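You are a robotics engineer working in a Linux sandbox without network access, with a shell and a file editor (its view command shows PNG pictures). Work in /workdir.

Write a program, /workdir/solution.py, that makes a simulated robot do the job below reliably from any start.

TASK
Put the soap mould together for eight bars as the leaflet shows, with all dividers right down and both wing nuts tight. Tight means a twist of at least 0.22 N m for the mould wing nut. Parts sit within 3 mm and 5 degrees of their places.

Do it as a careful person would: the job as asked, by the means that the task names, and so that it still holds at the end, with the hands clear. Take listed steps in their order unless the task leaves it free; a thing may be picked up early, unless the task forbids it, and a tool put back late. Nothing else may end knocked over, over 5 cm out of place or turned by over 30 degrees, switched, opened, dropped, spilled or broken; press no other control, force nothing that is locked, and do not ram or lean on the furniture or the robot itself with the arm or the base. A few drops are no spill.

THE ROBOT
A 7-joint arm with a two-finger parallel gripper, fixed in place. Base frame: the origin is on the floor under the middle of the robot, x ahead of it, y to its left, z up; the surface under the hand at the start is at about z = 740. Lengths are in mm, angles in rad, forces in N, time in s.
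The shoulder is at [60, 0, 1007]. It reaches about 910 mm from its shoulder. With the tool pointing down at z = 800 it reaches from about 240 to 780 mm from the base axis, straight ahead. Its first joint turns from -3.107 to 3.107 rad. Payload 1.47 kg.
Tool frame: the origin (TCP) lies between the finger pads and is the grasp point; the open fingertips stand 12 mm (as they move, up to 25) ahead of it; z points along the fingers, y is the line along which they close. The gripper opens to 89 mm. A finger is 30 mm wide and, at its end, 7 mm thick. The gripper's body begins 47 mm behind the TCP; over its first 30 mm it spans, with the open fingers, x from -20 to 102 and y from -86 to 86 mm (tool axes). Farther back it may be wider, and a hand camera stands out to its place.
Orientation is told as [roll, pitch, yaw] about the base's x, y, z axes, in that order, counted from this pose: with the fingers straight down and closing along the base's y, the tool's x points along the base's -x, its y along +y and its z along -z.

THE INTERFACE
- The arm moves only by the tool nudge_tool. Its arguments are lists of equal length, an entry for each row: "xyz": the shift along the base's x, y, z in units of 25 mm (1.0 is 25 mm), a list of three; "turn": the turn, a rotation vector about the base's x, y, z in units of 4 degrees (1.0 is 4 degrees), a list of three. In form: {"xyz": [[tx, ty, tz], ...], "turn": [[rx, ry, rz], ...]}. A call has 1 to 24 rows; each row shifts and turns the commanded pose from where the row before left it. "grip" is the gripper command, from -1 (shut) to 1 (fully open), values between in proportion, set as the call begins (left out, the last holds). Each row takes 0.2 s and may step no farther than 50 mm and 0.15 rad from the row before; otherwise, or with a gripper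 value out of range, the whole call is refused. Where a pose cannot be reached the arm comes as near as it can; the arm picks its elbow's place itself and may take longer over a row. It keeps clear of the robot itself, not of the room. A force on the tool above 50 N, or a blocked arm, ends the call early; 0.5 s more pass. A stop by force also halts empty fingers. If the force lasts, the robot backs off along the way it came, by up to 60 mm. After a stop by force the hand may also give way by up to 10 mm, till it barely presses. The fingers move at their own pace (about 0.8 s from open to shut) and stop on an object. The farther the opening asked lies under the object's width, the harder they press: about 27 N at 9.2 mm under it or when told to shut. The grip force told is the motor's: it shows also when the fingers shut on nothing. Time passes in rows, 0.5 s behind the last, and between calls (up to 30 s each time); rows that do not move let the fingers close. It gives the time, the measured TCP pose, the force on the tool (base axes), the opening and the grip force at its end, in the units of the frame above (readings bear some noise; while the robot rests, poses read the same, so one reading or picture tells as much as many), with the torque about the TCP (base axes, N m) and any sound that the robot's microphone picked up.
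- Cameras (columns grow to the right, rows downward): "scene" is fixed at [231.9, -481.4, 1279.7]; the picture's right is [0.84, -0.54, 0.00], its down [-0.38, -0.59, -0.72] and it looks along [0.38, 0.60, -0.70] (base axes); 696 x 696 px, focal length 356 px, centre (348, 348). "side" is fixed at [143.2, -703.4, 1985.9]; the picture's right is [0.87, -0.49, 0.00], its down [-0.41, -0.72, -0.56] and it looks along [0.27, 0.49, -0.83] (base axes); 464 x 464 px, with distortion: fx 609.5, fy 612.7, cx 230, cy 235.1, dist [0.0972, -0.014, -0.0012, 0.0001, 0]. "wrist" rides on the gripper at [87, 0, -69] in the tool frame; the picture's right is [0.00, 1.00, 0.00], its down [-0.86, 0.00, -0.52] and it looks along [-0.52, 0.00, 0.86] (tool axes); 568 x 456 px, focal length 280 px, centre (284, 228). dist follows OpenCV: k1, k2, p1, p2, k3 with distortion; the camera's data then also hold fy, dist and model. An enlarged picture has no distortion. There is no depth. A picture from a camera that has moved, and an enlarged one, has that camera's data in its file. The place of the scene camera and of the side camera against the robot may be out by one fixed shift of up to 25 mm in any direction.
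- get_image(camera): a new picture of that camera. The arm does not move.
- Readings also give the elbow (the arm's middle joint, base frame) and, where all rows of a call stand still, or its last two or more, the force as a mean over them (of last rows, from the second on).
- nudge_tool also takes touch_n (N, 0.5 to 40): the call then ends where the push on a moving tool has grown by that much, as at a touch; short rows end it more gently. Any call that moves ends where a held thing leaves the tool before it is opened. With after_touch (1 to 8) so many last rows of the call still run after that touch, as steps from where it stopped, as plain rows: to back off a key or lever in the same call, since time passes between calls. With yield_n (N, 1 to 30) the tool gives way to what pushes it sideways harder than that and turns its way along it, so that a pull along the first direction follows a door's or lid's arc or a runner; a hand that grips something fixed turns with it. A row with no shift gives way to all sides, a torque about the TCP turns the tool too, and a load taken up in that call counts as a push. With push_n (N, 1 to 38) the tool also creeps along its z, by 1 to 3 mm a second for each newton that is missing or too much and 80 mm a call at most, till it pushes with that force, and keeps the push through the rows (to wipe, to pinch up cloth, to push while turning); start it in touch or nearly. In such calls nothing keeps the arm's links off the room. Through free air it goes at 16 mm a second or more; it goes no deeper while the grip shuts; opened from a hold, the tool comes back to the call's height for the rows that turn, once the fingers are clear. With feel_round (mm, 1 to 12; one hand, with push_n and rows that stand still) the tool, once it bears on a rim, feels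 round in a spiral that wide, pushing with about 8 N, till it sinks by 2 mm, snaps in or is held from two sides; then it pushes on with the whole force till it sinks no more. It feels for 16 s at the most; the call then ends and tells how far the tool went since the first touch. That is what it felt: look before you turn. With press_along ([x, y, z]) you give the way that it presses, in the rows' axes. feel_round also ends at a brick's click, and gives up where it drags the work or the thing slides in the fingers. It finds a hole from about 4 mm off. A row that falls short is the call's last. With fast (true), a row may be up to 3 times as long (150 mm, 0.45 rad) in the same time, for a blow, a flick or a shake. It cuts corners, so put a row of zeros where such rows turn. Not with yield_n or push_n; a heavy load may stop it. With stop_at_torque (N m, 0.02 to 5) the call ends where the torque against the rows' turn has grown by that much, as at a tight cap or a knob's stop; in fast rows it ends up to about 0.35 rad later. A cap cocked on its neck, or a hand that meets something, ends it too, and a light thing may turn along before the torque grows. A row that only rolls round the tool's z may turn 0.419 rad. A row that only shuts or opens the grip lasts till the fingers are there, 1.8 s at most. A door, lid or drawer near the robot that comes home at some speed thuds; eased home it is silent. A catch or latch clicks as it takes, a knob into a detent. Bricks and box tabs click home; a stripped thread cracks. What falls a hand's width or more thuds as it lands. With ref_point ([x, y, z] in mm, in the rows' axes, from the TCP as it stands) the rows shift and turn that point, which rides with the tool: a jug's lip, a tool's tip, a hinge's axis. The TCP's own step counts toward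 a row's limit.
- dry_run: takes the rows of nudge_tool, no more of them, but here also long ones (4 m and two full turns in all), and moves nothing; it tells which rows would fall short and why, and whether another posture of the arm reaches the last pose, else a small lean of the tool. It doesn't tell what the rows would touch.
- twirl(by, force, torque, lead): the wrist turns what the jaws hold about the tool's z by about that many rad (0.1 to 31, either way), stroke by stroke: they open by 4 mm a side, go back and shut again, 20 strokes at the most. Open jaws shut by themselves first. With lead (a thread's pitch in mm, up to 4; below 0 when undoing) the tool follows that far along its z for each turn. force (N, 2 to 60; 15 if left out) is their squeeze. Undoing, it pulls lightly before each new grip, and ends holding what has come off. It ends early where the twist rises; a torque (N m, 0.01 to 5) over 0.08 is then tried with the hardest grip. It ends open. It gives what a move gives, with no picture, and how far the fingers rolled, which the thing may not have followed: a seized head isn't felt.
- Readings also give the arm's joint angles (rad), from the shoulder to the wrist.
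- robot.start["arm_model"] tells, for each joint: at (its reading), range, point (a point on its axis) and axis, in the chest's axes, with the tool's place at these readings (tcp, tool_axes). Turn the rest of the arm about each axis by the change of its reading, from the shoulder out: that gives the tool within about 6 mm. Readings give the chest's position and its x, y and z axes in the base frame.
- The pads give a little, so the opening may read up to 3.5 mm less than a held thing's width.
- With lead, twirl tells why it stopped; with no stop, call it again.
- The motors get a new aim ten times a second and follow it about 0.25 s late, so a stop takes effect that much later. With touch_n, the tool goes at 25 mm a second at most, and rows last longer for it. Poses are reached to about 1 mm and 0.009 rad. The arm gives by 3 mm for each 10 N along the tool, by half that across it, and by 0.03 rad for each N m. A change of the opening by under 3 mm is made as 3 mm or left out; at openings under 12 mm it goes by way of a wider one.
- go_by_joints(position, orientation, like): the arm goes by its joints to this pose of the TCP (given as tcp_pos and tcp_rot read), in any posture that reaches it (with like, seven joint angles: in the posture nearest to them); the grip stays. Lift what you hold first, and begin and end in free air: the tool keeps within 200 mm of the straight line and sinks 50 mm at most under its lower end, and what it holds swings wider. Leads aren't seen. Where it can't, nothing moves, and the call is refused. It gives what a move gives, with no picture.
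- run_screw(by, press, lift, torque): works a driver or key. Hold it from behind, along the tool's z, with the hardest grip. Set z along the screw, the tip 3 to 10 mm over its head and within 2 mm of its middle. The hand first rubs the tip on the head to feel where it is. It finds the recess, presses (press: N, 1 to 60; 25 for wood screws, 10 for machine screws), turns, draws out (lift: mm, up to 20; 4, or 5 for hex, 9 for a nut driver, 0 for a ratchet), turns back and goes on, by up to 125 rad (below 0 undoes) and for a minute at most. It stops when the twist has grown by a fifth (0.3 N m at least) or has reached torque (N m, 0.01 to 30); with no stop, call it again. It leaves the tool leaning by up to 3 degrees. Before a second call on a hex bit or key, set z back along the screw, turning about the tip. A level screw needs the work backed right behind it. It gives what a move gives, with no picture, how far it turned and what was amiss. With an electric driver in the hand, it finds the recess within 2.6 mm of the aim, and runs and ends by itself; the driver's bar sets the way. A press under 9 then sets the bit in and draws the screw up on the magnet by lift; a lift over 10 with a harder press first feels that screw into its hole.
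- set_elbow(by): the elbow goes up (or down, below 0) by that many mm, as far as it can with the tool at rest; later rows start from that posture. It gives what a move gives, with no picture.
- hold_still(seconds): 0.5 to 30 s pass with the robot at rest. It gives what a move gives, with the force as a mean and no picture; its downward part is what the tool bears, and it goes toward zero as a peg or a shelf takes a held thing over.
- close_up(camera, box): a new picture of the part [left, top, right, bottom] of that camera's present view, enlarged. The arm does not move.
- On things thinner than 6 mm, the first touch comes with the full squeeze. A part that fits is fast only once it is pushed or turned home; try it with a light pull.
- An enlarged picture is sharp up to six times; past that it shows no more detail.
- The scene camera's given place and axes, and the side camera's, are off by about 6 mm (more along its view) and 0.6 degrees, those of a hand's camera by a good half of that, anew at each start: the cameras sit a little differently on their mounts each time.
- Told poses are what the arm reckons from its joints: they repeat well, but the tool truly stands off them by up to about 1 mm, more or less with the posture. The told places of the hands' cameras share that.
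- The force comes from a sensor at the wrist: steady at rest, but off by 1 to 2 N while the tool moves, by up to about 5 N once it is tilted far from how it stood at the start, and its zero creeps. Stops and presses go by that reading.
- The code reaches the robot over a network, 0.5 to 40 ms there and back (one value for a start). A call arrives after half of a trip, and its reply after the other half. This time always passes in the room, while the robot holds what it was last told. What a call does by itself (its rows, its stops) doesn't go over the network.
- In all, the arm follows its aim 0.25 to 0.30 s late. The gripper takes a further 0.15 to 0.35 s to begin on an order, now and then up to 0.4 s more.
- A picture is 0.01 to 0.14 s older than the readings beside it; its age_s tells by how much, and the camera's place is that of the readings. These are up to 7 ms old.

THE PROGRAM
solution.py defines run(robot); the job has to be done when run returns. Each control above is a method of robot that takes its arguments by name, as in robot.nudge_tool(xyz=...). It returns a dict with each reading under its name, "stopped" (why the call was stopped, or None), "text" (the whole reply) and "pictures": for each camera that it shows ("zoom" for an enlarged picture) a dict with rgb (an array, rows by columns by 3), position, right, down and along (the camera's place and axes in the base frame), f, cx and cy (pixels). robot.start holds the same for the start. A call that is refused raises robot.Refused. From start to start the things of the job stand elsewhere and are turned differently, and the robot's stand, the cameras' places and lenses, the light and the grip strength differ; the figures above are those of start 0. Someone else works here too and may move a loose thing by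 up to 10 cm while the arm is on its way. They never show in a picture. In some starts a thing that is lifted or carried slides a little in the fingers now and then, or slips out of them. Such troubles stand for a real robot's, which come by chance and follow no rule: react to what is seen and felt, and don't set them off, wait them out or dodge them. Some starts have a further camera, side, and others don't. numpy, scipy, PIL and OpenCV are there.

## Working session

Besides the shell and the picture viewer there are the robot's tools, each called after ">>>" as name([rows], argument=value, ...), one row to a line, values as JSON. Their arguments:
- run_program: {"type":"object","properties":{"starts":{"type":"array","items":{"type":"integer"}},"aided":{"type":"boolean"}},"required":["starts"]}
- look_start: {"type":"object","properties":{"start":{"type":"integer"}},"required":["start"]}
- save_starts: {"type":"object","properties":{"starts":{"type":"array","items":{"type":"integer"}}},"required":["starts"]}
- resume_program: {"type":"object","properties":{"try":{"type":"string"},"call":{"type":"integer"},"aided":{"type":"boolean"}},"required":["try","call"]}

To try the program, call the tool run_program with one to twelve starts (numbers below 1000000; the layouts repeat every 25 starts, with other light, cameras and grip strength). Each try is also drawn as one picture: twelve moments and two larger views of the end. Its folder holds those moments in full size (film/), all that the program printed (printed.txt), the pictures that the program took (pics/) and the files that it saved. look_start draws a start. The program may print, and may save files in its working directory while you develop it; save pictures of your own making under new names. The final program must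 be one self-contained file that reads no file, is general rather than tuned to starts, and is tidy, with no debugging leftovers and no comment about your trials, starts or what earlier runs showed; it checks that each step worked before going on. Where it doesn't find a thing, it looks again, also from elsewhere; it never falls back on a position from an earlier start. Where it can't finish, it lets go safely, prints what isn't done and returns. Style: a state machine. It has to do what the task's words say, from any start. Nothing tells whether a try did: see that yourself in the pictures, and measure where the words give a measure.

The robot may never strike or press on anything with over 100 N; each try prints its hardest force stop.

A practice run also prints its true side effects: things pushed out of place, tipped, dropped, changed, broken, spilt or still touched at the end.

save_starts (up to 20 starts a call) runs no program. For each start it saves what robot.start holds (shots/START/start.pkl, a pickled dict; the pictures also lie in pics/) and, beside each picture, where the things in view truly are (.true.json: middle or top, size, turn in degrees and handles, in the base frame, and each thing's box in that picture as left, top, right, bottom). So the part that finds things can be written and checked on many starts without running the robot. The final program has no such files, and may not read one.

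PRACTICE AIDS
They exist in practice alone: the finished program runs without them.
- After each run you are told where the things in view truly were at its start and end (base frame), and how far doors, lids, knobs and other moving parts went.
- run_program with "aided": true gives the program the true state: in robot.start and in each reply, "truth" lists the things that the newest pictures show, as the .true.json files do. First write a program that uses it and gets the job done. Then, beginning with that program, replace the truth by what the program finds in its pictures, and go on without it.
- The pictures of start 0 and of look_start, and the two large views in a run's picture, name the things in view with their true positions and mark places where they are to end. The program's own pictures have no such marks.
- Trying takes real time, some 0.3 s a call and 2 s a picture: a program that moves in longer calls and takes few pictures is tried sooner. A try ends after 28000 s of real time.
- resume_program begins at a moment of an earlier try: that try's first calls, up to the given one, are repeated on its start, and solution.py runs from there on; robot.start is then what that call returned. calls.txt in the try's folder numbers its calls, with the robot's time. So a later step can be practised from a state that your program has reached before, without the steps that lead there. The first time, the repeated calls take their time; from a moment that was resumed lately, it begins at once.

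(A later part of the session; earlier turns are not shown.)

```bash
cd /workdir && cat src/f_plan.py src/g_job.py dev/hooks.py
```

```text
# ---------------------------------------------------------------- planning grasps

TABLE = Body(Shape("table", "grey", (30, 30, 30)), pose((0, 0, TABLE_Z)))
TABLE.shape.solids = box(-2000, 2000, -2000, 2000, -100, 0)[None]
TRAVEL_Z = 925.0
REACH_MARGIN = 12.0


@dataclass(eq=False)
class Seat:
    """A place in the mould, in the frame of the base; a part meets it `entry` mm before it is home."""
    name: str
    shape: Shape
    pose: np.ndarray
    entry: float
    part: Body = None


def mould_seats():
    """The seats in the order of the leaflet."""
    quarter, bar_top = math.pi / 2, WALL_HEIGHT + BAR_THICKNESS
    return ([Seat("a long side", SIDE, flat_pose(0, y, WALL_HEIGHT, yaw), GROOVE_DEPTH)
             for y, yaw in ((-GROOVE_Y, 0), (GROOVE_Y, math.pi))]
            + [Seat("a short end", END, flat_pose(x, 0, WALL_HEIGHT, yaw), WALL_HEIGHT)
               for x, yaw in ((-END_X, -quarter), (END_X, quarter))]
            + [Seat("the long divider", LONG_DIVIDER, flat_pose(0, 0, WALL_HEIGHT), WALL_HEIGHT)]
            + [Seat("a cross divider", CROSS_DIVIDER, flat_pose(x, 0, WALL_HEIGHT, quarter), WALL_HEIGHT)
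               for x in CROSS_X]
            + [Seat("a clamp bar", BAR, flat_pose(x, 0, bar_top, quarter), STUD_HEIGHT - WALL_HEIGHT)
               for x in (-STUD_X, STUD_X)]
            + [Seat("a wing nut", NUT, flat_pose(x, 0, bar_top), STUD_HEIGHT - bar_top) for x in (-STUD_X, STUD_X)])


def separation(frame, solids, other_frame, other_solids):
    """A lower bound on the distance between two sets of boxes; below zero where they overlap."""
    own, other = frame[:3, :3].T, other_frame[:3, :3].T
    crossed = np.cross(own[:, None], other[None]).reshape(-1, 3)
    axes = np.r_[own, other, unit(crossed[np.linalg.norm(crossed, axis=1) > 0.05])]
    (middle, half), (other_middle, other_half) = (
        (apply(f, boxes.mean(axis=1)) @ axes.T, (boxes[:, 1] - boxes[:, 0]) / 2 @ np.abs(axes @ f[:3, :3]).T)
        for f, boxes in ((frame, solids), (other_frame, other_solids)))
    return (np.abs(middle[:, None] - other_middle) - half[:, None] - other_half).max(axis=2).min()


def hand_clearance(tool, opening, bodies):
    hand = np.r_[finger_boxes(opening), HAND_BOXES]
    return min((separation(tool, hand, body.frame, body.shape.solids) for body in bodies), default=math.inf)


@dataclass
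class Grasp:
    """The tool's pose in the part's frame as the fingers close, and once they have drawn the part square."""
    closing: np.ndarray
    holding: np.ndarray
    cost: float


def loose_opening(shape):
    return shape.size[1] + 14


def grasps(shape):
    """Ways to take a board by its faces: along it, to either side, and with the hand leaning."""
    depth = 10.0 if shape is BAR else 20.0
    offsets = {END: (-31, 31), CROSS_DIVIDER: (-31, 31), BAR: (0, -20, 20, -40, 40)}.get(
        shape, (0, -25, 25, -50, 50, -75, 75))
    pitches = (0, -8, 8, -16, 16) if shape in (END, CROSS_DIVIDER) else (0, -8, 8, -16, 16, -24, 24, -32, 32)
    rolls = (0, -8, 8, -16, 16) if shape is BAR else (0,)
    back = shift(z=-fingertip_reach(shape.size[1]))
    for offset, yaw, pitch, roll in itertools.product(offsets, (0, math.pi), pitches, rolls):
        tip = (offset, 0, 15.5 * abs(math.sin(pitch * DEG)) - depth)
        closing, holding = (pose(tip, tool_axes(yaw, pitch * DEG, r * DEG)) @ back for r in (roll, 0))
        yield Grasp(closing, holding, abs(offset) / 25 + abs(pitch) / 6 + abs(roll) / 4)


@dataclass
class Plan:
    part: Body
    seat: Seat
    goal: np.ndarray
    grasp: Grasp


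def strain(arm, tool, rise):
    """How awkward it is for the arm to come down onto a pose from `rise` mm above it."""
    spare = min(arm.spare_reach(tool), arm.spare_reach(shift(z=rise) @ tool))
    turn = abs(arm.heading(tool))
    if spare < REACH_MARGIN or turn > 176 * DEG:
        return math.inf
    return max(0.0, 30 - spare) / 10 + max(0.0, turn - 150 * DEG) / (5 * DEG) + 0.1 * turn


def plan_move(arm, base, parts, seats, things):
    """The easiest way to bring one of the parts into one of the seats, or None."""
    shape, options = seats[0].shape, []
    goals = [(seat, seat.pose @ turn) for seat in seats
             for turn in ([np.eye(4)] if shape in (SIDE, END) else [np.eye(4), HALF_TURN])]
    for grasp in grasps(shape):
        puts = [strain(arm, base.pose @ goal @ grasp.holding, seat.entry + 10) for seat, goal in goals]
        for part in parts:
            take = grasp.cost + strain(arm, part.frame @ grasp.closing, 50)
            options += [(take + put, Plan(part, seat, goal, grasp))
                        for put, (seat, goal) in zip(puts, goals) if take + put < math.inf]
    best, opening = (math.inf, None), loose_opening(shape)
    for cost, plan in sorted(options, key=lambda option: option[0]):
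        if cost >= best[0]:
            break
        around = [thing for thing in things if thing is not plan.part]
        room = min(hand_clearance(shift(z=rise) @ tool, opening, around) for rise in (0, 40)
                   for tool in (plan.part.frame @ plan.grasp.closing, base.pose @ plan.goal @ plan.grasp.holding))
        if room > 1:
            best = min(best, (cost + max(0.0, 6 - room) / 2, plan), key=lambda option: option[0])
    return best[1]


STAND_UP_PITCH = 63 * DEG


@dataclass
class NutGrasp:
    """How a nut is taken, and what for: "screw" it on, "stand" it up or "shift" it to a free spot."""
    tool: np.ndarray
    width: float
    purpose: str

    @property
    def opening(self):
        return self.width + 10


def stands(frame):
    return frame[2, 2] > math.cos(12 * DEG)


def nut_grasps(frame):
    """Ways to take a nut from where it rests, with their cost."""
    level = apply(frame, np.concatenate(NUT_PIECES))[:, 2].min()
    if stands(frame):
        holds = [(EY, 5.0, 2 * HUB_RADIUS), (EX, TIP_HEIGHT, WING_SPAN)]
    else:
        holds = [(EZ, NUT_MIDDLE[2], NUT.size[2])]
        if abs(frame[2, 0]) < 0.2:
            holds.append((EX, TIP_HEIGHT, WING_SPAN))
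    for (across, height, width), flip, pitch, roll, aside in itertools.product(
            holds, (-1, 1), (0, -3, -10, 10, -20, 20, -30, 30), (0, -7, 7), (0, -7, 7)):
        closing, point = frame[:3, :3] @ across, apply(frame, (0, 0, height))
        axes = tool_axes(math.atan2(closing[1], closing[0]) + flip * math.pi / 2, pitch * DEG, roll * DEG)
        purpose, cost = "shift", 6 + abs(aside)
        if across is EY and pitch == roll == aside == 0:
            purpose, cost = "screw", 0
        elif across is EX and aside < 0 and -10 <= pitch <= 0 and axes[:, 0] @ frame[:3, 2] > 0.9:
            purpose, cost = "stand", 0
        tool = pose(point - axes @ (aside, 0, fingertip_reach(width)), axes)
        lowest = apply(tool, corners(box(-15.5, 15.5, -width / 2 - 12, width / 2 + 12, 0, fingertip_reach(width))))
        depth = (lowest[:, 2].min() - level - 1.0) / -axes[2, 2]
        if depth > 2.5:
            yield cost + abs(pitch + 2) / 6 + abs(roll) / 4, NutGrasp(tool @ shift(z=depth), width, purpose)


def plan_nut_grasp(arm, nut, things):
    around = [thing for thing in things if thing not in (nut, TABLE)]
    options = [(cost + strain(arm, grasp.tool, 40), grasp) for cost, grasp in nut_grasps(nut.pose)]
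    for cost, grasp in sorted(options, key=lambda option: option[0]):
        if cost < math.inf and min(hand_clearance(shift(z=rise) @ grasp.tool, grasp.opening, around)
                                   for rise in (0, 30)) > 1.5:
            return grasp
    return None


def plan_nut_rest(arm, nut, purpose, things):
    """The tool's pose that sets the held nut down on a free spot: tipped up onto its hub, or level."""
    around = [thing for thing in things if thing not in (nut, TABLE)]
    here, options = arm.aim @ nut.pose, []
    for bearing, distance, turn in itertools.product(np.arange(-50, 51, 5) * DEG, (440, 500, 560), (0, -1.5, 1.5)):
        spot = arm.shoulder + distance * np.array([math.cos(bearing), math.sin(bearing), 0])
        if purpose == "stand":
            rest = pose(spot, tool_axes(bearing, STAND_UP_PITCH) @ nut.pose[:3, :3])
        elif here[2, 2] > 0.7:
            rest = flat_pose(*spot, bearing + turn)
        else:
            rest = flat_pose(*spot, bearing + turn + math.pi / 2) @ LYING @ (HALF_TURN if here[2, 1] < 0 else np.eye(4))
        tool = set_down(rest, TABLE_Z) @ inv(nut.pose)
        room = min(hand_clearance(tool, 60, around),
                   *(separation(tool @ nut.pose, NUT.solids, thing.frame, thing.shape.solids) - 30 for thing in around))
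        if room > 10:
            options.append((strain(arm, tool, 40) + abs(turn) + norm(spot[:2] - here[:2, 3]) / 200
                            + max(0, 60 - room) / 10, tool))
    cost, tool = min(options, key=lambda option: option[0], default=(math.inf, None))
    return tool if cost < math.inf else None


# ---------------------------------------------------------------- the job

FIXED = np.full(6, 1e-6)
ON_TABLE = slack(3, 3, 0.7, 0.08, 0.08, 1)
IN_SEAT = slack(0.6, 0.6, 0.2, 0.3, 0.05, 0.3)
IN_FINGERS = slack(2, 0.1, 1.5, 0.1, 1.5, 0.1)


class Job:
    """A state machine: each state is a method that gives the next one."""

    def __init__(self, robot):
        self.arm = Arm(robot)
        self.eye = Eye(robot.start["pictures"]["wrist"], self.arm.tool)
        self.base, self.fixtures, self.loose = None, [TABLE], []
        self.seats, self.plan = mould_seats(), None
        self.lens = View(robot.start["pictures"]["wrist"], self.arm.tool, self.arm.opening)

    def run(self):
        state = self.survey
        while state:
            state = state()

    @property
    def placed(self):
        return [seat.part for seat in self.seats if seat.part]

    @property
    def things(self):
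        return self.fixtures + [self.base] + self.placed + self.loose

    def overhead(self, point, height, yaw=None):
        """The tool's pose at which the camera looks straight down on the point."""
        axes = tool_axes(self.arm.bearing(point) if yaw is None else yaw, CAMERA_TILT)
        return pose(np.r_[point[:2], height] - axes @ self.eye.mount[:3, 3], axes)

    def calibrate(self):
        """Fits the camera's seat on the hand to views of the base with the hand turned different ways."""
        arm, middle = self.arm, self.base.pose[:3, 3]
        bearing = arm.bearing(middle)
        arm.travel(self.overhead(middle, 1100), 1000)
        views = [arm.look()]
        for turn in (-90 * DEG, 90 * DEG):
            arm.travel(pose(np.r_[middle[:2], 935], tool_axes(bearing + turn)), 935)
            views.append(arm.look())
        self.eye.fit(views, {self.base: slack(8, 8, 0.7, 0.05, 0.05, 2)}, self.loose, (9, 7, 5, 3, 2, 1.2, 0.8),
                     mount_slack=slack(3, 3, 3, 0.4, 0.4, 0.4))
        return self.choose

    def choose(self):
        empty = [seat for seat in self.seats if not seat.part]
        if not empty:
            return None
        shape = empty[0].shape
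        if shape is NUT:
            self.nut, self.seat = next(part for part in self.loose if part.shape is NUT), empty[0]
            return self.study_nut
        self.plan = plan_move(self.arm, self.base, [part for part in self.loose if part.shape is shape],
                              [seat for seat in empty if seat.shape is shape], self.things)
        return self.approach

    def approach(self):
        arm, part, grasp = self.arm, self.plan.part, self.plan.grasp
        arm.grip(loose_opening(part.shape))
        arm.travel(shift(z=50) @ part.frame @ grasp.closing, TRAVEL_Z)
        self.eye.fit([arm.look()], {part: slack(5, 4, 1, 0.3, 0.5, 2)}, self.things, (5, 3, 1.5, 0.8))
        return self.take

    def take(self):
        arm, part, grasp = self.arm, self.plan.part, self.plan.grasp
        target = part.frame @ grasp.closing
        arm.line(shift(z=30) @ target, step=15)
        if arm.lower(30, 6, step=5):
            raise Trouble("the fingers met something beside the " + part.shape.name)
        arm.grip(0)
        part.pose, part.held = inv(grasp.holding) @ shift(z=target[2, 3] - arm.tool[2, 3]), True
        arm.holding = True
        arm.line(shift(z=45) @ arm.aim, step=8)
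        return self.carry

    def sight_mould(self):
        """Takes a picture and fits the mould and the held part to it."""
        view, held = self.arm.look(), [part for part in self.loose if part.held and part.shape is not NUT]
        placed = [part for part in self.placed if part.shape is not NUT]
        self.eye.fit([view], {self.base: ON_TABLE, **dict.fromkeys(placed, FIXED),
                              **dict.fromkeys(held, IN_FINGERS)}, self.things, (4, 2.5, 1.5))
        return self.eye.fit([view], {self.base: ON_TABLE, **dict.fromkeys(placed, IN_SEAT),
                                     **dict.fromkeys(held, IN_FINGERS / 3)}, self.things, (1.2, 0.8, 0.6))

    def home(self):
        """Where the held part is to end: between the grooves that take it, as they really stand."""
        seat, goal = self.plan.seat, self.plan.goal
        holders = {END: SIDE, CROSS_DIVIDER: SIDE, LONG_DIVIDER: END}.get(seat.shape)
        if holders:
            ends = []
            for holder in (other for other in self.seats if other.shape is holders):
                groove = apply(inv(holder.pose), seat.pose[:3, 3])[0], 2, 0
                ends.append(apply(inv(goal) @ holder.part.pose, groove))
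            left, right = sorted(ends, key=lambda end: end[0])
            goal = goal @ flat_pose(*(left + right)[:2] / 2, 0, math.atan2(*(right - left)[1::-1]))
        return self.base.pose @ goal

    def carry(self):
        arm, plan = self.arm, self.plan
        arm.travel(shift(z=plan.seat.entry + 12) @ self.home() @ inv(plan.part.pose), TRAVEL_Z)
        self.sight_mould()
        return self.insert

    def insert(self):
        arm, plan = self.arm, self.plan
        entry = plan.seat.entry
        arm.line(shift(z=entry + 3) @ self.home() @ inv(plan.part.pose), step=5)
        self.sight_mould()
        home = self.home()
        for along, across in ((0, 0), (0, 0.6), (0, -0.6), (0.7, 0), (-0.7, 0)):
            target = home @ shift(along, across) @ inv(plan.part.pose)
            arm.settle(shift(z=entry + 2) @ target)
            if not arm.lower(6, 5):
                arm.lower(entry - 1, 8, step=2.4)
            if arm.tool[2, 3] - target[2, 3] < 2:
                return self.release
        raise Trouble("the %s does not go in" % plan.part.shape.name)

    def release(self):
        arm, plan = self.arm, self.plan
        part = plan.part
        arm.holding = False
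        part.pose, part.held, part.carrier = inv(self.base.pose) @ self.home(), False, self.base
        self.loose.remove(part)
        plan.seat.part = part
        arm.grip(loose_opening(part.shape))
        arm.line(shift(z=50) @ arm.aim, step=10)
        self.sight_mould()
        return self.choose

    # -- the wing nuts

    def close_view(self, nut, span=64):
        """An enlarged picture round the nut, some `span` mm high."""
        eye, arm = self.eye, self.arm
        frame = arm.tool @ nut.pose if nut.held else nut.frame
        point = apply(inv(arm.tool @ eye.mount) @ frame, NUT_MIDDLE)
        half = min(max(span * self.lens.f / point[2], self.lens.height / 6), self.lens.height) / 2
        half = np.array([half * self.lens.width / self.lens.height, half])
        middle = np.clip(self.lens.pixels(point), half, (self.lens.width, self.lens.height) - half)
        return arm.look(np.r_[middle - half, middle + half])

    def outline(self, views):
        return NutOutline(self.eye, views, self.grey, self.things)

    def study_nut(self):
        arm, nut = self.arm, self.nut
        arm.grip(50)
        arm.travel(self.overhead(apply(nut.pose, NUT_MIDDLE), TABLE_Z + 200), TRAVEL_Z)
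        above = self.close_view(nut, 90)
        self.outline([above]).search(nut, TABLE_Z)
        grasp = plan_nut_grasp(arm, nut, self.things)
        arm.travel(shift(z=40) @ grasp.tool, TABLE_Z + 130)
        self.outline([above, self.close_view(nut)]).fit(nut, slack(3, 3, 3, 10, 10, 10), TABLE_Z)
        self.nut_grasp = plan_nut_grasp(arm, nut, self.things)
        return self.take_nut

    def take_nut(self):
        arm, nut, grasp = self.arm, self.nut, self.nut_grasp
        arm.grip(grasp.opening)
        arm.travel(shift(z=24) @ grasp.tool, TABLE_Z + 60)
        if arm.lower(22, 5, step=3):
            raise Trouble("the fingers met something beside the wing nut")
        arm.settle(grasp.tool, 0.4)
        arm.grip(0)
        nut.pose, nut.held, arm.holding = inv(arm.tool) @ nut.pose, True, True
        arm.line(shift(z=30) @ arm.aim, step=8)
        self.outline([self.close_view(nut)]).fit(nut, slack(2, 2, 2, 8, 8, 8))
        return self.carry_nut if grasp.purpose == "screw" else self.put_nut_down

    def put_nut_down(self):
        arm, nut, grasp = self.arm, self.nut, self.nut_grasp
        target = plan_nut_rest(arm, nut, grasp.purpose, self.things)
        arm.travel(shift(z=12) @ target, TRAVEL_Z)
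        self.outline([self.close_view(nut)]).fit(nut, slack(2, 2, 2, 8, 8, 8))
        arm.line(shift(z=8) @ arm.aim)
        arm.lower(apply(arm.aim @ nut.pose, np.concatenate(NUT_PIECES))[:, 2].min() - TABLE_Z - 4, 4, step=3)
        arm.lower(6, 3, step=0.6)
        nut.pose, nut.held, arm.holding = arm.tool @ nut.pose, False, False
        arm.grip(grasp.opening + 4)
        arm.line(shift(z=50) @ arm.aim, step=10)
        return self.study_nut

    def stud_hold(self, heading):
        """The tool's pose that holds the nut upright on the tip of the stud."""
        top = apply(self.base.pose @ self.seat.pose, (0, 0, self.seat.entry))
        axes = tool_axes(self.arm.bearing(top) + heading)
        return pose(top - axes @ self.nut.pose[:3, 3], axes)

    def carry_nut(self):
        arm, nut = self.arm, self.nut
        stud = (self.base.pose @ self.seat.pose)[:3, 3]
        heading = wrap(yaw_of(self.base.pose) - arm.bearing(stud), math.pi) + math.pi / 2
        arm.travel(shift(z=5) @ self.stud_hold(heading), TRAVEL_Z)
        self.sight_mould()
        self.outline([self.close_view(nut)]).fit(nut, slack(1, 0.3, 1, 1, 3, 3))
        arm.settle(shift(z=2) @ self.stud_hold(heading))
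        return self.start_nut


def run(robot):
    Job(robot).run()

# ======== dev hooks
import pickle, traceback, time
np.set_printoptions(precision=2, suppress=True, linewidth=200)
LOG=open('log.txt','w'); VIEWS=[]; CALLS=[0]
def log(*a): print(*a,file=LOG,flush=True)
G0=0
def desc(T):
    r=Rotation.from_matrix(T[:3,:3]).as_euler('xyz')/DEG
    return '[%.2f %.2f %.2f | %.2f %.2f %.2f]'%(*T[:3,3],*r)
class Spy:
    def __init__(s,robot): s.r=robot; s.start=robot.start; s.Refused=robot.Refused; s.truth=robot.start.get('truth'); s.all={}; s.note(robot.start)
    def note(s,r):
        if r.get('truth'):
            s.truth=r['truth']
            for t in r['truth']: s.all[(t['name'],tuple(t['centre']))]=t
    def __getattr__(s,n):
        if n.startswith('__'): raise AttributeError(n)
        f=getattr(s.r,n)
        def g(**k):
            CALLS[0]+=1; r=f(**k); s.note(r)
            if 'tcp_pos' in r:
                o={a:(round(b,2) if isinstance(b,float) else b) for a,b in k.items() if a not in('xyz','turn','like','position','orientation')}
                log('  #%d t%.0f %s%s%s p%s F%s M%s o%.1f g%.0f %s'%(CALLS[0],r['t'],n[:5],len(k.get('xyz',[])) or '',o or '',np.array(r['tcp_pos']),np.array(r['force']),np.array(r['wrist_torque']),r['opening'],r['gripper_force'],r['stopped'] or ''),*[l for l in r['text'].split('\n') if 'ound' in l or n in('twirl',) or 'feel_round' in k or 'short' in l])
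            return r
        return g
_look=Arm.look
def look(self,window=None):
    v=_look(self,window); v.n=len(VIEWS); VIEWS.append(v); v.call=CALLS[0]; return v
Arm.look=look
_fit=Eye.fit
def fit(self,views,free,others=(),*a,**k):
    before={b:b.pose.copy() for b in free}
    m=_fit(self,views,free,others,*a,**k)
    if len(views)<=3 and not getattr(self,'quiet',0):
        log('  fit v%s'%[v.n for v in views],'; '.join('%s%s %d/%d d%s'%(b.shape.name,'*' if b.held else '',m[b].found,m[b].seen,change_between(before[b],b.pose)*[1,1,1,57.3,57.3,57.3]) for b in free if free[b].max()>1e-5))
        for v in views: v.bodies=[(b.shape.name,v.frame_of(b).copy()) for b in list(free)]; v.mount=self.mount.copy()
    return m
Eye.fit=fit
SH={'long mould side':SIDE,'short mould end':END,'long divider':LONG_DIVIDER,'cross divider':CROSS_DIVIDER,'teal clamp bar':BAR}
def truth_survey(self):
    arm=self.arm
    arm.line(pose(np.r_[arm.tool[:2,3],1060],arm.tool[:3,:3]))
    arm.jump(self.overhead(np.array([600.,0,0]),1190)); V=[]
    for az in (0,-40,40):
        arm.travel(self.overhead(np.array([60+540*math.cos(az*DEG),540*math.sin(az*DEG),0]),1190),0); V.append(arm.look())
    T=list(arm.robot.all.values()); self.T=T
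    t=[t for t in T if 'base' in t['name']][0]; self.base=Body(BASE,flat_pose(*t['centre'][:2],761,t['yaw']*DEG))
    self.loose=[Body(SH[t['name']],flat_pose(*t['centre'][:2],t['centre'][2]+SH[t['name']].size[2]/2,t['yaw']*DEG)) for t in T if t['name'] in SH]
    self.grey=np.median(V[1].rgb.reshape(-1,3),axis=0)
    self.loose+=[Body(NUT,pose(np.array(t['centre'])-NUT_MIDDLE)) for t in T if 'nut' in t['name']]
    c=np.mean([t['centre'] for t in T if 'cross' in t['name']],axis=0); self.fixtures.append(Body(Shape('rack','red',(96,220,32)),pose((c[0],c[1],772))))
    c=[t['centre'] for t in T if 'long div' in t['name']][0]; self.fixtures.append(Body(Shape('rack','red',(140,170,32)),pose((c[0],c[1],772))))
    L=Chart(self.eye,V,box(170,1000,-720,761,0,0),3.0).leaflet()
    if L: self.fixtures.append(L)
    return self.calibrate
for _n in ('fit','search'):
    def _mk(f,n):
        def g(self,nut,*a):
            self.depth=getattr(self,'depth',0)+1; r=f(self,nut,*a); self.depth-=1
            if not self.depth:
                log('  nut',n,[v.n for v in self.views],'%.2f'%r,desc(nut.pose),'held' if nut.held else '')
                for v in self.views: v.bodies=[('wing nut',v.frame_of(nut).copy())]; v.mount=self.eye.mount.copy()
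            return r
        return g
    setattr(NutOutline,_n,_mk(getattr(NutOutline,_n),_n))
G=globals()
class Pk(pickle.Pickler):
    def persistent_id(s,o):
        if isinstance(o,Spy): return 'ROBOT'
        if isinstance(o,(Shape,Body,type)):
            for k,v in G.items():
                if v is o and (not isinstance(o,type) or o.__module__==Spy.__module__): return k
class Un(pickle.Unpickler):
    def persistent_load(s,k): return s.robot if k=='ROBOT' else G[k]
STATES=[]
def wrap_states():
    import inspect,re
    src=open(__file__).read() if '__file__' in G else open('solution.py').read()
    names=set(re.findall(r'(?:return|else|state =|state,) self\.(\w+)(?![\w(.\[])',src))
    for name,f in list(vars(Job).items()):
        if callable(f) and name in names:
            def mk(f,name):
                def g(self):
                    log('==',name,'#%d'%CALLS[0])
                    if name in CK: Pk(open('ck_%d_%s.pkl'%(CALLS[0],name),'wb')).dump(self)
                    return f(self)
                g.__name__=name
                return g
            setattr(Job,name,mk(f,name))
CK=('choose','start_nut','study_nut','screw','carry_nut'); RESUME=None
def dump():
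    def small(v):
        d={k:x for k,x in vars(v).items() if k not in('_keys','rgb')}; d['png']=cv2.imencode('.png',np.clip(v.rgb,0,255).astype(np.uint8))[1]; return d
    pickle.dump([small(v) for v in VIEWS],open('views.pkl','wb'))
def run(robot):
    wrap_states(); t0=time.process_time()
    if RESUME:
        u=Un(open(RESUME,'rb')); u.robot=Spy(robot); job=u.load(); n,st=RESUME.split('ck_')[-1][:-4].split('_',1); CALLS[0]=int(n); job.survey=getattr(job,st)
    else: job=Job(Spy(robot))
    try: job.run()
    except Exception: log(traceback.format_exc()); print(traceback.format_exc()[-400:])
    for s in job.seats:
        if s.part: log(s.name,desc(inv(s.pose)@s.part.pose))
    log('cpu',time.process_time()-t0); dump()
```

```bash
cd /workdir && cat dev/util.py dev/x4.py dev/x5.py dev/x6.py dev/t8.py dev/t10.py dev/t11.py; ls runs/006_start0 runs/006_start0/pics | head -40; cat shots/0/pics/*wrist*.true.json | head -60
```

```text
import glob, pickle, sys, time
exec(''.join(open(f).read() for f in sorted(glob.glob('/workdir/src/[a-y]_*.py'))))
np.set_printoptions(precision=2, suppress=True, linewidth=160)
def old_views(run):
    P=pickle.load(open(run+'/pics.pkl','rb'))
    out=[]
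    for p in P:
        v=View(p,pose(p['p'],p['R']),p['opening'] or 88.8); v.tag=p['tag']; v.pic={k:x for k,x in p.items() if k!='rgb'}; out.append(v)
    return out
def draw(eye,view,bodies,k=2,others=()):
    im=cv2.resize(np.clip(view.rgb,0,255).astype(np.uint8),None,fx=k,fy=k,interpolation=cv2.INTER_CUBIC)
    for b in bodies:
        pts,_,_=eye.edges_in_sight(view,eye.camera(view),b,list(bodies)+list(others))
        for u in eye.project(view,pts):
            cv2.circle(im,tuple(np.round(((u+.5)*k-.5)*8).astype(int)),8,(255,0,0),-1,cv2.LINE_AA,3)
    return im
def desc(T):
    r=Rotation.from_matrix(T[:3,:3]).as_euler('xyz')/DEG
    return '[%.2f %.2f %.2f | %.2f %.2f %.2f]'%(*T[:3,3],*r)
sys.path.insert(0,'/workdir')
from pk import mont
def load_survey(run):
    V,mount,truth=pickle.load(open(run+'/survey.pkl','rb'))
    eye=Eye.__new__(Eye); eye.mount=mount
    T={}
    for t in truth+[t for v in V for t in (v[3] or [])]: T[(t['name'],tuple(t['centre']))]=t
    return eye,[View(*v[:3]) for v in V],list(T.values())
def truth_calibrate(eye,V,T):
    t=[t for t in T if t['name']=='soap mould base'][0]
    b=Body(BASE,flat_pose(*t['centre'][:2],761,t['yaw']*DEG))
    eye.fit(V,{b:slack(.1,.1,.1,.05,.05,1)},reaches=(9,7,5,3,2,1.5),mount_slack=slack(4,4,4,.4,.4,.4))
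    return b
ALL={s.name:s for s in (BASE,SIDE,END,LONG_DIVIDER,CROSS_DIVIDER,BAR,NUT)}
def load_views(run):
    out=[]
    for d in pickle.load(open(run+'/views.pkl','rb')):
        v=View.__new__(View); v.__dict__.update(d); v._keys={}
        v.rgb=np.float32(cv2.imdecode(d['png'],1) if 'png' in d else d['rgb']); out.append(v)
    return out
def show(v,k=1,marks=True):
    im=cv2.resize(np.clip(v.rgb,0,255).astype(np.uint8),None,fx=k,fy=k,interpolation=cv2.INTER_CUBIC)
    if marks and hasattr(v,'bodies'):
        eye=Eye.__new__(Eye); eye.mount=v.mount; B=[Body(ALL[n],p) for n,p in v.bodies]
        for b in B:
            if b.shape is NUT:
                for p in NUT_PIECES: cv2.polylines(im,[cv2.convexHull(np.int32(k*eye.project(v,apply(b.pose,p))))],True,(255,0,0))
                continue
            pts,_,_=eye.edges_in_sight(v,eye.camera(v),b,B)
            for u in eye.project(v,pts): cv2.circle(im,tuple(np.round(((u+.5)*k-.5)*8).astype(int)),7,(255,0,0),-1,cv2.LINE_AA,3)
    return im
import pickle
def run(robot):
    arm=Arm(robot); eye=Eye(robot.start['pictures']['wrist'],arm.tool); V=[]
    print(arm.length,arm.wrist_back,arm.wrist_aside)
    arm.line(pose(np.r_[arm.tool[:2,3],1060],arm.tool[:3,:3]))
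    for k,az in enumerate((-50,-25,0,25,50)):
        a=az*DEG; R=tool_axes(a,CAMERA_TILT)
        T=pose(np.array([arm.shoulder[0]+540*math.cos(a),540*math.sin(a),1190])-R@eye.mount[:3,3],R)
        if k==0: arm.jump(T)
        else: arm.line(T)
        print(az,arm.spare_reach(T),arm.joints,gap(arm.tool,T),arm.stopped)
        r=robot.get_image(camera='wrist'); V.append((r['pictures']['wrist'],arm.tool.copy(),arm.opening,r.get('truth')))
    pickle.dump((V,eye.mount,robot.start['truth']),open('survey.pkl','wb'))
    if abs(robot.start['tcp_pos'][0]-446.9)<.3 and abs(robot.start['tcp_pos'][1]-119.8)<.3:
        S=robot.start['pictures']['scene']; G=[]
        p=np.array([480,-100,1000.]); fw=unit(p-[0,0,-50]-S['position'])
        for mode in (0,1):
            z=unit(np.cross(np.cross(fw,-EZ),fw)); 
            R=np.c_[np.cross(fw,z),fw,z] if mode==0 else np.c_[-fw,np.cross(z,-fw),z]
            try: arm.jump(pose(p,R))
            except robot.Refused as e: print(e); continue
            for o in (88.8,34,14):
                arm.grip(o)
                d=p-70*z-S['position']; u=S['cx']+S['f']*d@S['right']/(d@S['along']); v=S['cy']+S['f']*d@S['down']/(d@S['along'])
                r=robot.close_up(camera='scene',box=[int(u-110),int(v-110),int(u+110),int(v+110)]); G.append((r['pictures']['zoom'],arm.tool.copy(),arm.opening))
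        pickle.dump(G,open('grip.pkl','wb'))
Job.survey=truth_survey
def start_nut(self):
    self.close_view(self.nut); return None
Job.start_nut=start_nut
_choose=Job.choose
RESUME='/workdir/runs/009_start7/ck_294_start_nut.pkl'
def start_nut(self):
    arm=self.arm; nut=self.nut; r=arm.robot
    arm.read(r.hold_still(seconds=0.5)); arm.aim=arm.tool.copy(); CALLS[0]=308
    arm.grip(43); nut.held=False; arm.holding=False
    stud=(self.base.pose@self.seat.pose)[:3,3]; yaw=arm.heading(arm.aim)+arm.bearing(stud)+math.pi
    def at(y): return pose((282.6,77.3,850),tool_axes(y))
    def turn(a,b,n,dz=0,**k):
        return arm.follow([shift(z=dz*(i+1)/n)@at(a+(b-a)*(i+1)/n) for i in range(n)],**k)
    arm.line(at(yaw-math.pi)); turn(yaw-math.pi,yaw,9)
    nut.pose=pose(stud+[0,0,5],rot(EZ*yaw))
    for k in range(16):
        arm.grip(0)
        ok=turn(yaw,yaw-math.pi,16,-0.5,stop_at_torque=0.1)
        if not ok: break
        arm.grip(43); turn(yaw-math.pi,yaw,9)
        if k%4==0: self.close_view(nut)
    log(arm.text)
    arm.rest()
    for k in range(14):
        arm.follow([arm.aim@spin(EZ*3*DEG)]+[arm.aim@spin(EZ*3*DEG)]*2); log(arm.heading(arm.tool)/DEG)
        if abs(arm.torque[2])>0.4: break
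    self.close_view(nut); arm.grip(43); self.close_view(nut); arm.line(shift(z=60)@arm.aim)
    return None
Job.start_nut=start_nut
exec(open('/workdir/dev/util.py').read())
NAME={BASE:'soap mould base',SIDE:'long mould side',END:'short mould end',LONG_DIVIDER:'long divider',CROSS_DIVIDER:'cross divider',BAR:'teal clamp bar'}
for run in sys.argv[1:]:
    eye,V,T=load_survey(run); t0=time.time()
    area=box(170,1000,-720,760,0,0)
    coarse=Chart(eye,V,area,3.0); B=find_boards(coarse,BASE,[760],count=3)
    eye.fit(V,{B[0]:slack(10,10,.7,.1,.1,3)},reaches=(5,3,2,1.5),mount_slack=slack(3,3,3,.4,.4,.4))
    L=coarse.leaflet(); ch=Chart(eye,V,area,2.0); out=[]; known=[B[0]]
    res={BASE:B}
    for sh,hs in ((SIDE,[799]),(END,[796]),(LONG_DIVIDER,[796]),(CROSS_DIVIDER,[796]),(BAR,[760])):
        res[sh]=find_boards(ch,sh,hs,known); known+=res[sh]
    for sh,bs in res.items():
        tr=[t for t in T if t['name']==NAME[sh]]; s=sh.name+':'
        if len(bs)!=len(tr): s+=' COUNT %d/%d'%(len(bs),len(tr))
        for b in bs:
            t=min(tr,key=lambda t:norm(b.pose[:2,3]-t['centre'][:2])); d=norm(b.pose[:2,3]-t['centre'][:2]); a=wrap(yaw_of(b.pose)-t['yaw']*DEG,2*math.pi if sh in(SIDE,END) else math.pi)/DEG
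            if d>3 or abs(a)>1.5: s+=' BAD(%.0f,%.0f,%s,%s)'%(d,a,b.pose[:3,3].round(),ch.colour_of(b))
        if s[-1]!=':': out.append(s)
    lf=[(t['centre'],t['yaw']) for t in T if 'leaf' in t['name']]
    print(run[-8:],'%.1fs'%(time.time()-t0),out,None if L is None else (apply(L.pose,[0,-15,-305]).round(),round(yaw_of(L.pose)/DEG)),lf)
exec(open('/workdir/dev/util.py').read())
st=pickle.load(open('shots/0/start.pkl','rb'))
class R: start=st
arm=Arm(R)
SH={'long mould side':SIDE,'short mould end':END,'long divider':LONG_DIVIDER,'cross divider':CROSS_DIVIDER,'teal clamp bar':BAR}
for s in range(12):
    eye,V,T=load_survey('runs/006_start%d'%s); t0=time.time()
    t=[t for t in T if 'base' in t['name']][0]; base=Body(BASE,flat_pose(*t['centre'][:2],761,t['yaw']*DEG))
    loose=[Body(SH[t['name']],flat_pose(*t['centre'][:2],t['centre'][2]+SH[t['name']].size[2]/2,t['yaw']*DEG)) for t in T if t['name'] in SH]
    L=Chart(eye,V,box(170,1000,-720,761,0,0),3.0).leaflet()
    seats=mould_seats(); out=[]
    while any(x.part is None for x in seats):
        sh=[x for x in seats if x.part is None][0].shape
        things=[TABLE,base,L]+loose+[x.part for x in seats if x.part]
        p=plan_move(arm,base,[b for b in loose if b.shape is sh],[x for x in seats if x.shape is sh and not x.part],things)
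        if p is None:
            out.append('NONE '+sh.name); [x for x in seats if x.part is None][0].part=Body(sh,[x for x in seats if x.part is None][0].pose,carrier=base); continue
        a=p.part.frame@p.grasp.closing; b=base.pose@p.goal@p.grasp.holding
        lean=arm.polar(a)[4:6]/DEG
        out.append('%s(o%d l%d,%d h%d>%d r%d,%d)'%(sh.name.split()[0][0]+sh.name.split()[1][0],apply(p.grasp.closing,[0,0,24.5])[0],*lean.round(),arm.heading(a)/DEG,arm.heading(b)/DEG,arm.spare_reach(a),arm.spare_reach(b)))
        loose.remove(p.part); p.seat.part=Body(sh,p.goal,carrier=base)
    print(s,'%.1f'%(time.time()-t0),' '.join(o for o in out if 'cd' not in o[:2]))
exec(open('/workdir/dev/util.py').read())
st=pickle.load(open('shots/0/start.pkl','rb'))
class R: start=st
arm=Arm(R)
for s in range(12):
    eye,V,T=load_survey('runs/006_start%d'%s); t0=time.time(); out=[]
    t=[t for t in T if 'base' in t['name']][0]; base=Body(BASE,flat_pose(*t['centre'][:2],761,t['yaw']*DEG))
    c=np.mean([t['centre'] for t in T if 'cross' in t['name']],axis=0); rack=Body(Shape('rack','red',(96,220,32)),pose((c[0],c[1],772)))
    nuts=[Body(NUT,set_down(flat_pose(*t['centre'],t['yaw']*DEG)@(LYING if t['tilt'] else np.eye(4))@shift(*-NUT_MIDDLE),740)) for t in T if 'nut' in t['name']]
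    for n in nuts:
        th=[TABLE,base,rack]+nuts; g=plan_nut_grasp(arm,n,th)
        if g is None: out.append(None); continue
        arm.aim=g.tool; keep=n.pose; n.pose=inv(g.tool)@n.pose; r=plan_nut_rest(arm,n,g.purpose,th); n.pose=keep
        out.append((g.purpose,g.width,(arm.polar(g.tool)[3:6]/DEG).round(),None if r is None else r[:3,3].round()))
    print(s,'%.1f'%(time.time()-t0),out)
runs/006_start0:
calls.txt
film
film.png
grip.pkl
pics
printed.txt
solution.py
survey.pkl

runs/006_start0/pics:
000_scene.json
000_scene.png
000_side.json
000_side.png
000_wrist.json
000_wrist.png
003_wrist.json
003_wrist.png
006_wrist.json
006_wrist.png
008_wrist.json
008_wrist.png
010_wrist.json
010_wrist.png
013_wrist.json
013_wrist.png
016_zoom.json
016_zoom.png
019_zoom.json
019_zoom.png
021_zoom.json
021_zoom.png
025_zoom.json
025_zoom.png
027_zoom.json
027_zoom.png
029_zoom.json
029_zoom.png
{"time_s": 0.0, "things": [{"name": "soap mould base", "centre": [529.0, 79.0, 786.0], "size": [292.0, 184.0, 93.0], "yaw": -11.0, "tilt": 0, "foot_top_z": [740.0, 833.0], "box": [170, 72, 361, 340]}, {"name": "long mould side", "centre": [409.0, 455.0, 772.0], "size": [268.0, 14.0, 56.0], "yaw": -46.0, "tilt": 2, "foot_top_z": [740.0, 804.0], "box": [480, 137, 568, 226]}, {"name": "long mould side", "centre": [627.0, 248.0, 768.0], "size": [268.0, 14.0, 56.0], "yaw": 178.0, "tilt": 0, "foot_top_z": [740.0, 796.0], "box": [352, 190, 416, 366]}, {"name": "short mould end", "centre": [535.0, -137.0, 771.0], "size": [129.0, 12.0, 50.0], "yaw": -180.0, "tilt": 0, "foot_top_z": [746.0, 796.0], "box": [21, 173, 102, 286]}, {"name": "short mould end", "centre": [535.0, -313.0, 771.0], "size": [129.0, 12.0, 50.0], "yaw": 0.0, "tilt": 0, "foot_top_z": [746.0, 796.0]}, {"name": "long divider",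 "centre": [535.0, 382.0, 771.0], "size": [210.0, 4.0, 50.0], "yaw": -90.0, "tilt": 0, "foot_top_z": [746.0, 796.0], "box": [411, 221, 568, 246]}, {"name": "cross divider", "centre": [535.0, -181.0, 771.0], "size": [129.0, 4.0, 50.0], "yaw": 0.0, "tilt": 0, "foot_top_z": [746.0, 796.0], "box": [0, 172, 61, 286]}, {"name": "cross divider", "centre": [535.0, -225.0, 771.0], "size": [129.0, 4.0, 50.0], "yaw": 0.0, "tilt": 0, "foot_top_z": [746.0, 796.0], "box": [0, 224, 27, 286]}, {"name": "cross divider", "centre": [535.0, -269.0, 771.0], "size": [129.0, 4.0, 50.0], "yaw": 0.0, "tilt": 0, "foot_top_z": [746.0, 796.0]}, {"name": "teal clamp bar", "centre": [742.0, 292.0, 750.0], "size": [172.0, 24.0, 20.0], "yaw": -3.0, "tilt": 0, "foot_top_z": [740.0, 760.0], "box": [369, 290, 401, 370]}, {"name": "teal clamp bar", "centre": [740.0, -289.0, 750.0], "size": [172.0, 24.0, 20.0], "yaw": 76.0, "tilt": 0, "foot_top_z": [740.0, 760.0], "box": [0, 320, 92, 349]}, {"name": "mould wing nut", "centre": [533.0, -462.0, 748.0], "size": [34.0, 16.0, 19.0], "yaw": 54.0, "tilt": 90, "foot_top_z": [740.0, 756.0]}, {"name": "mould wing nut", "centre": [550.0, -377.0, 748.0], "size": [34.0, 16.0, 19.0], "yaw": -15.0, "tilt": 90, "foot_top_z": [740.0, 756.0]}]}
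```

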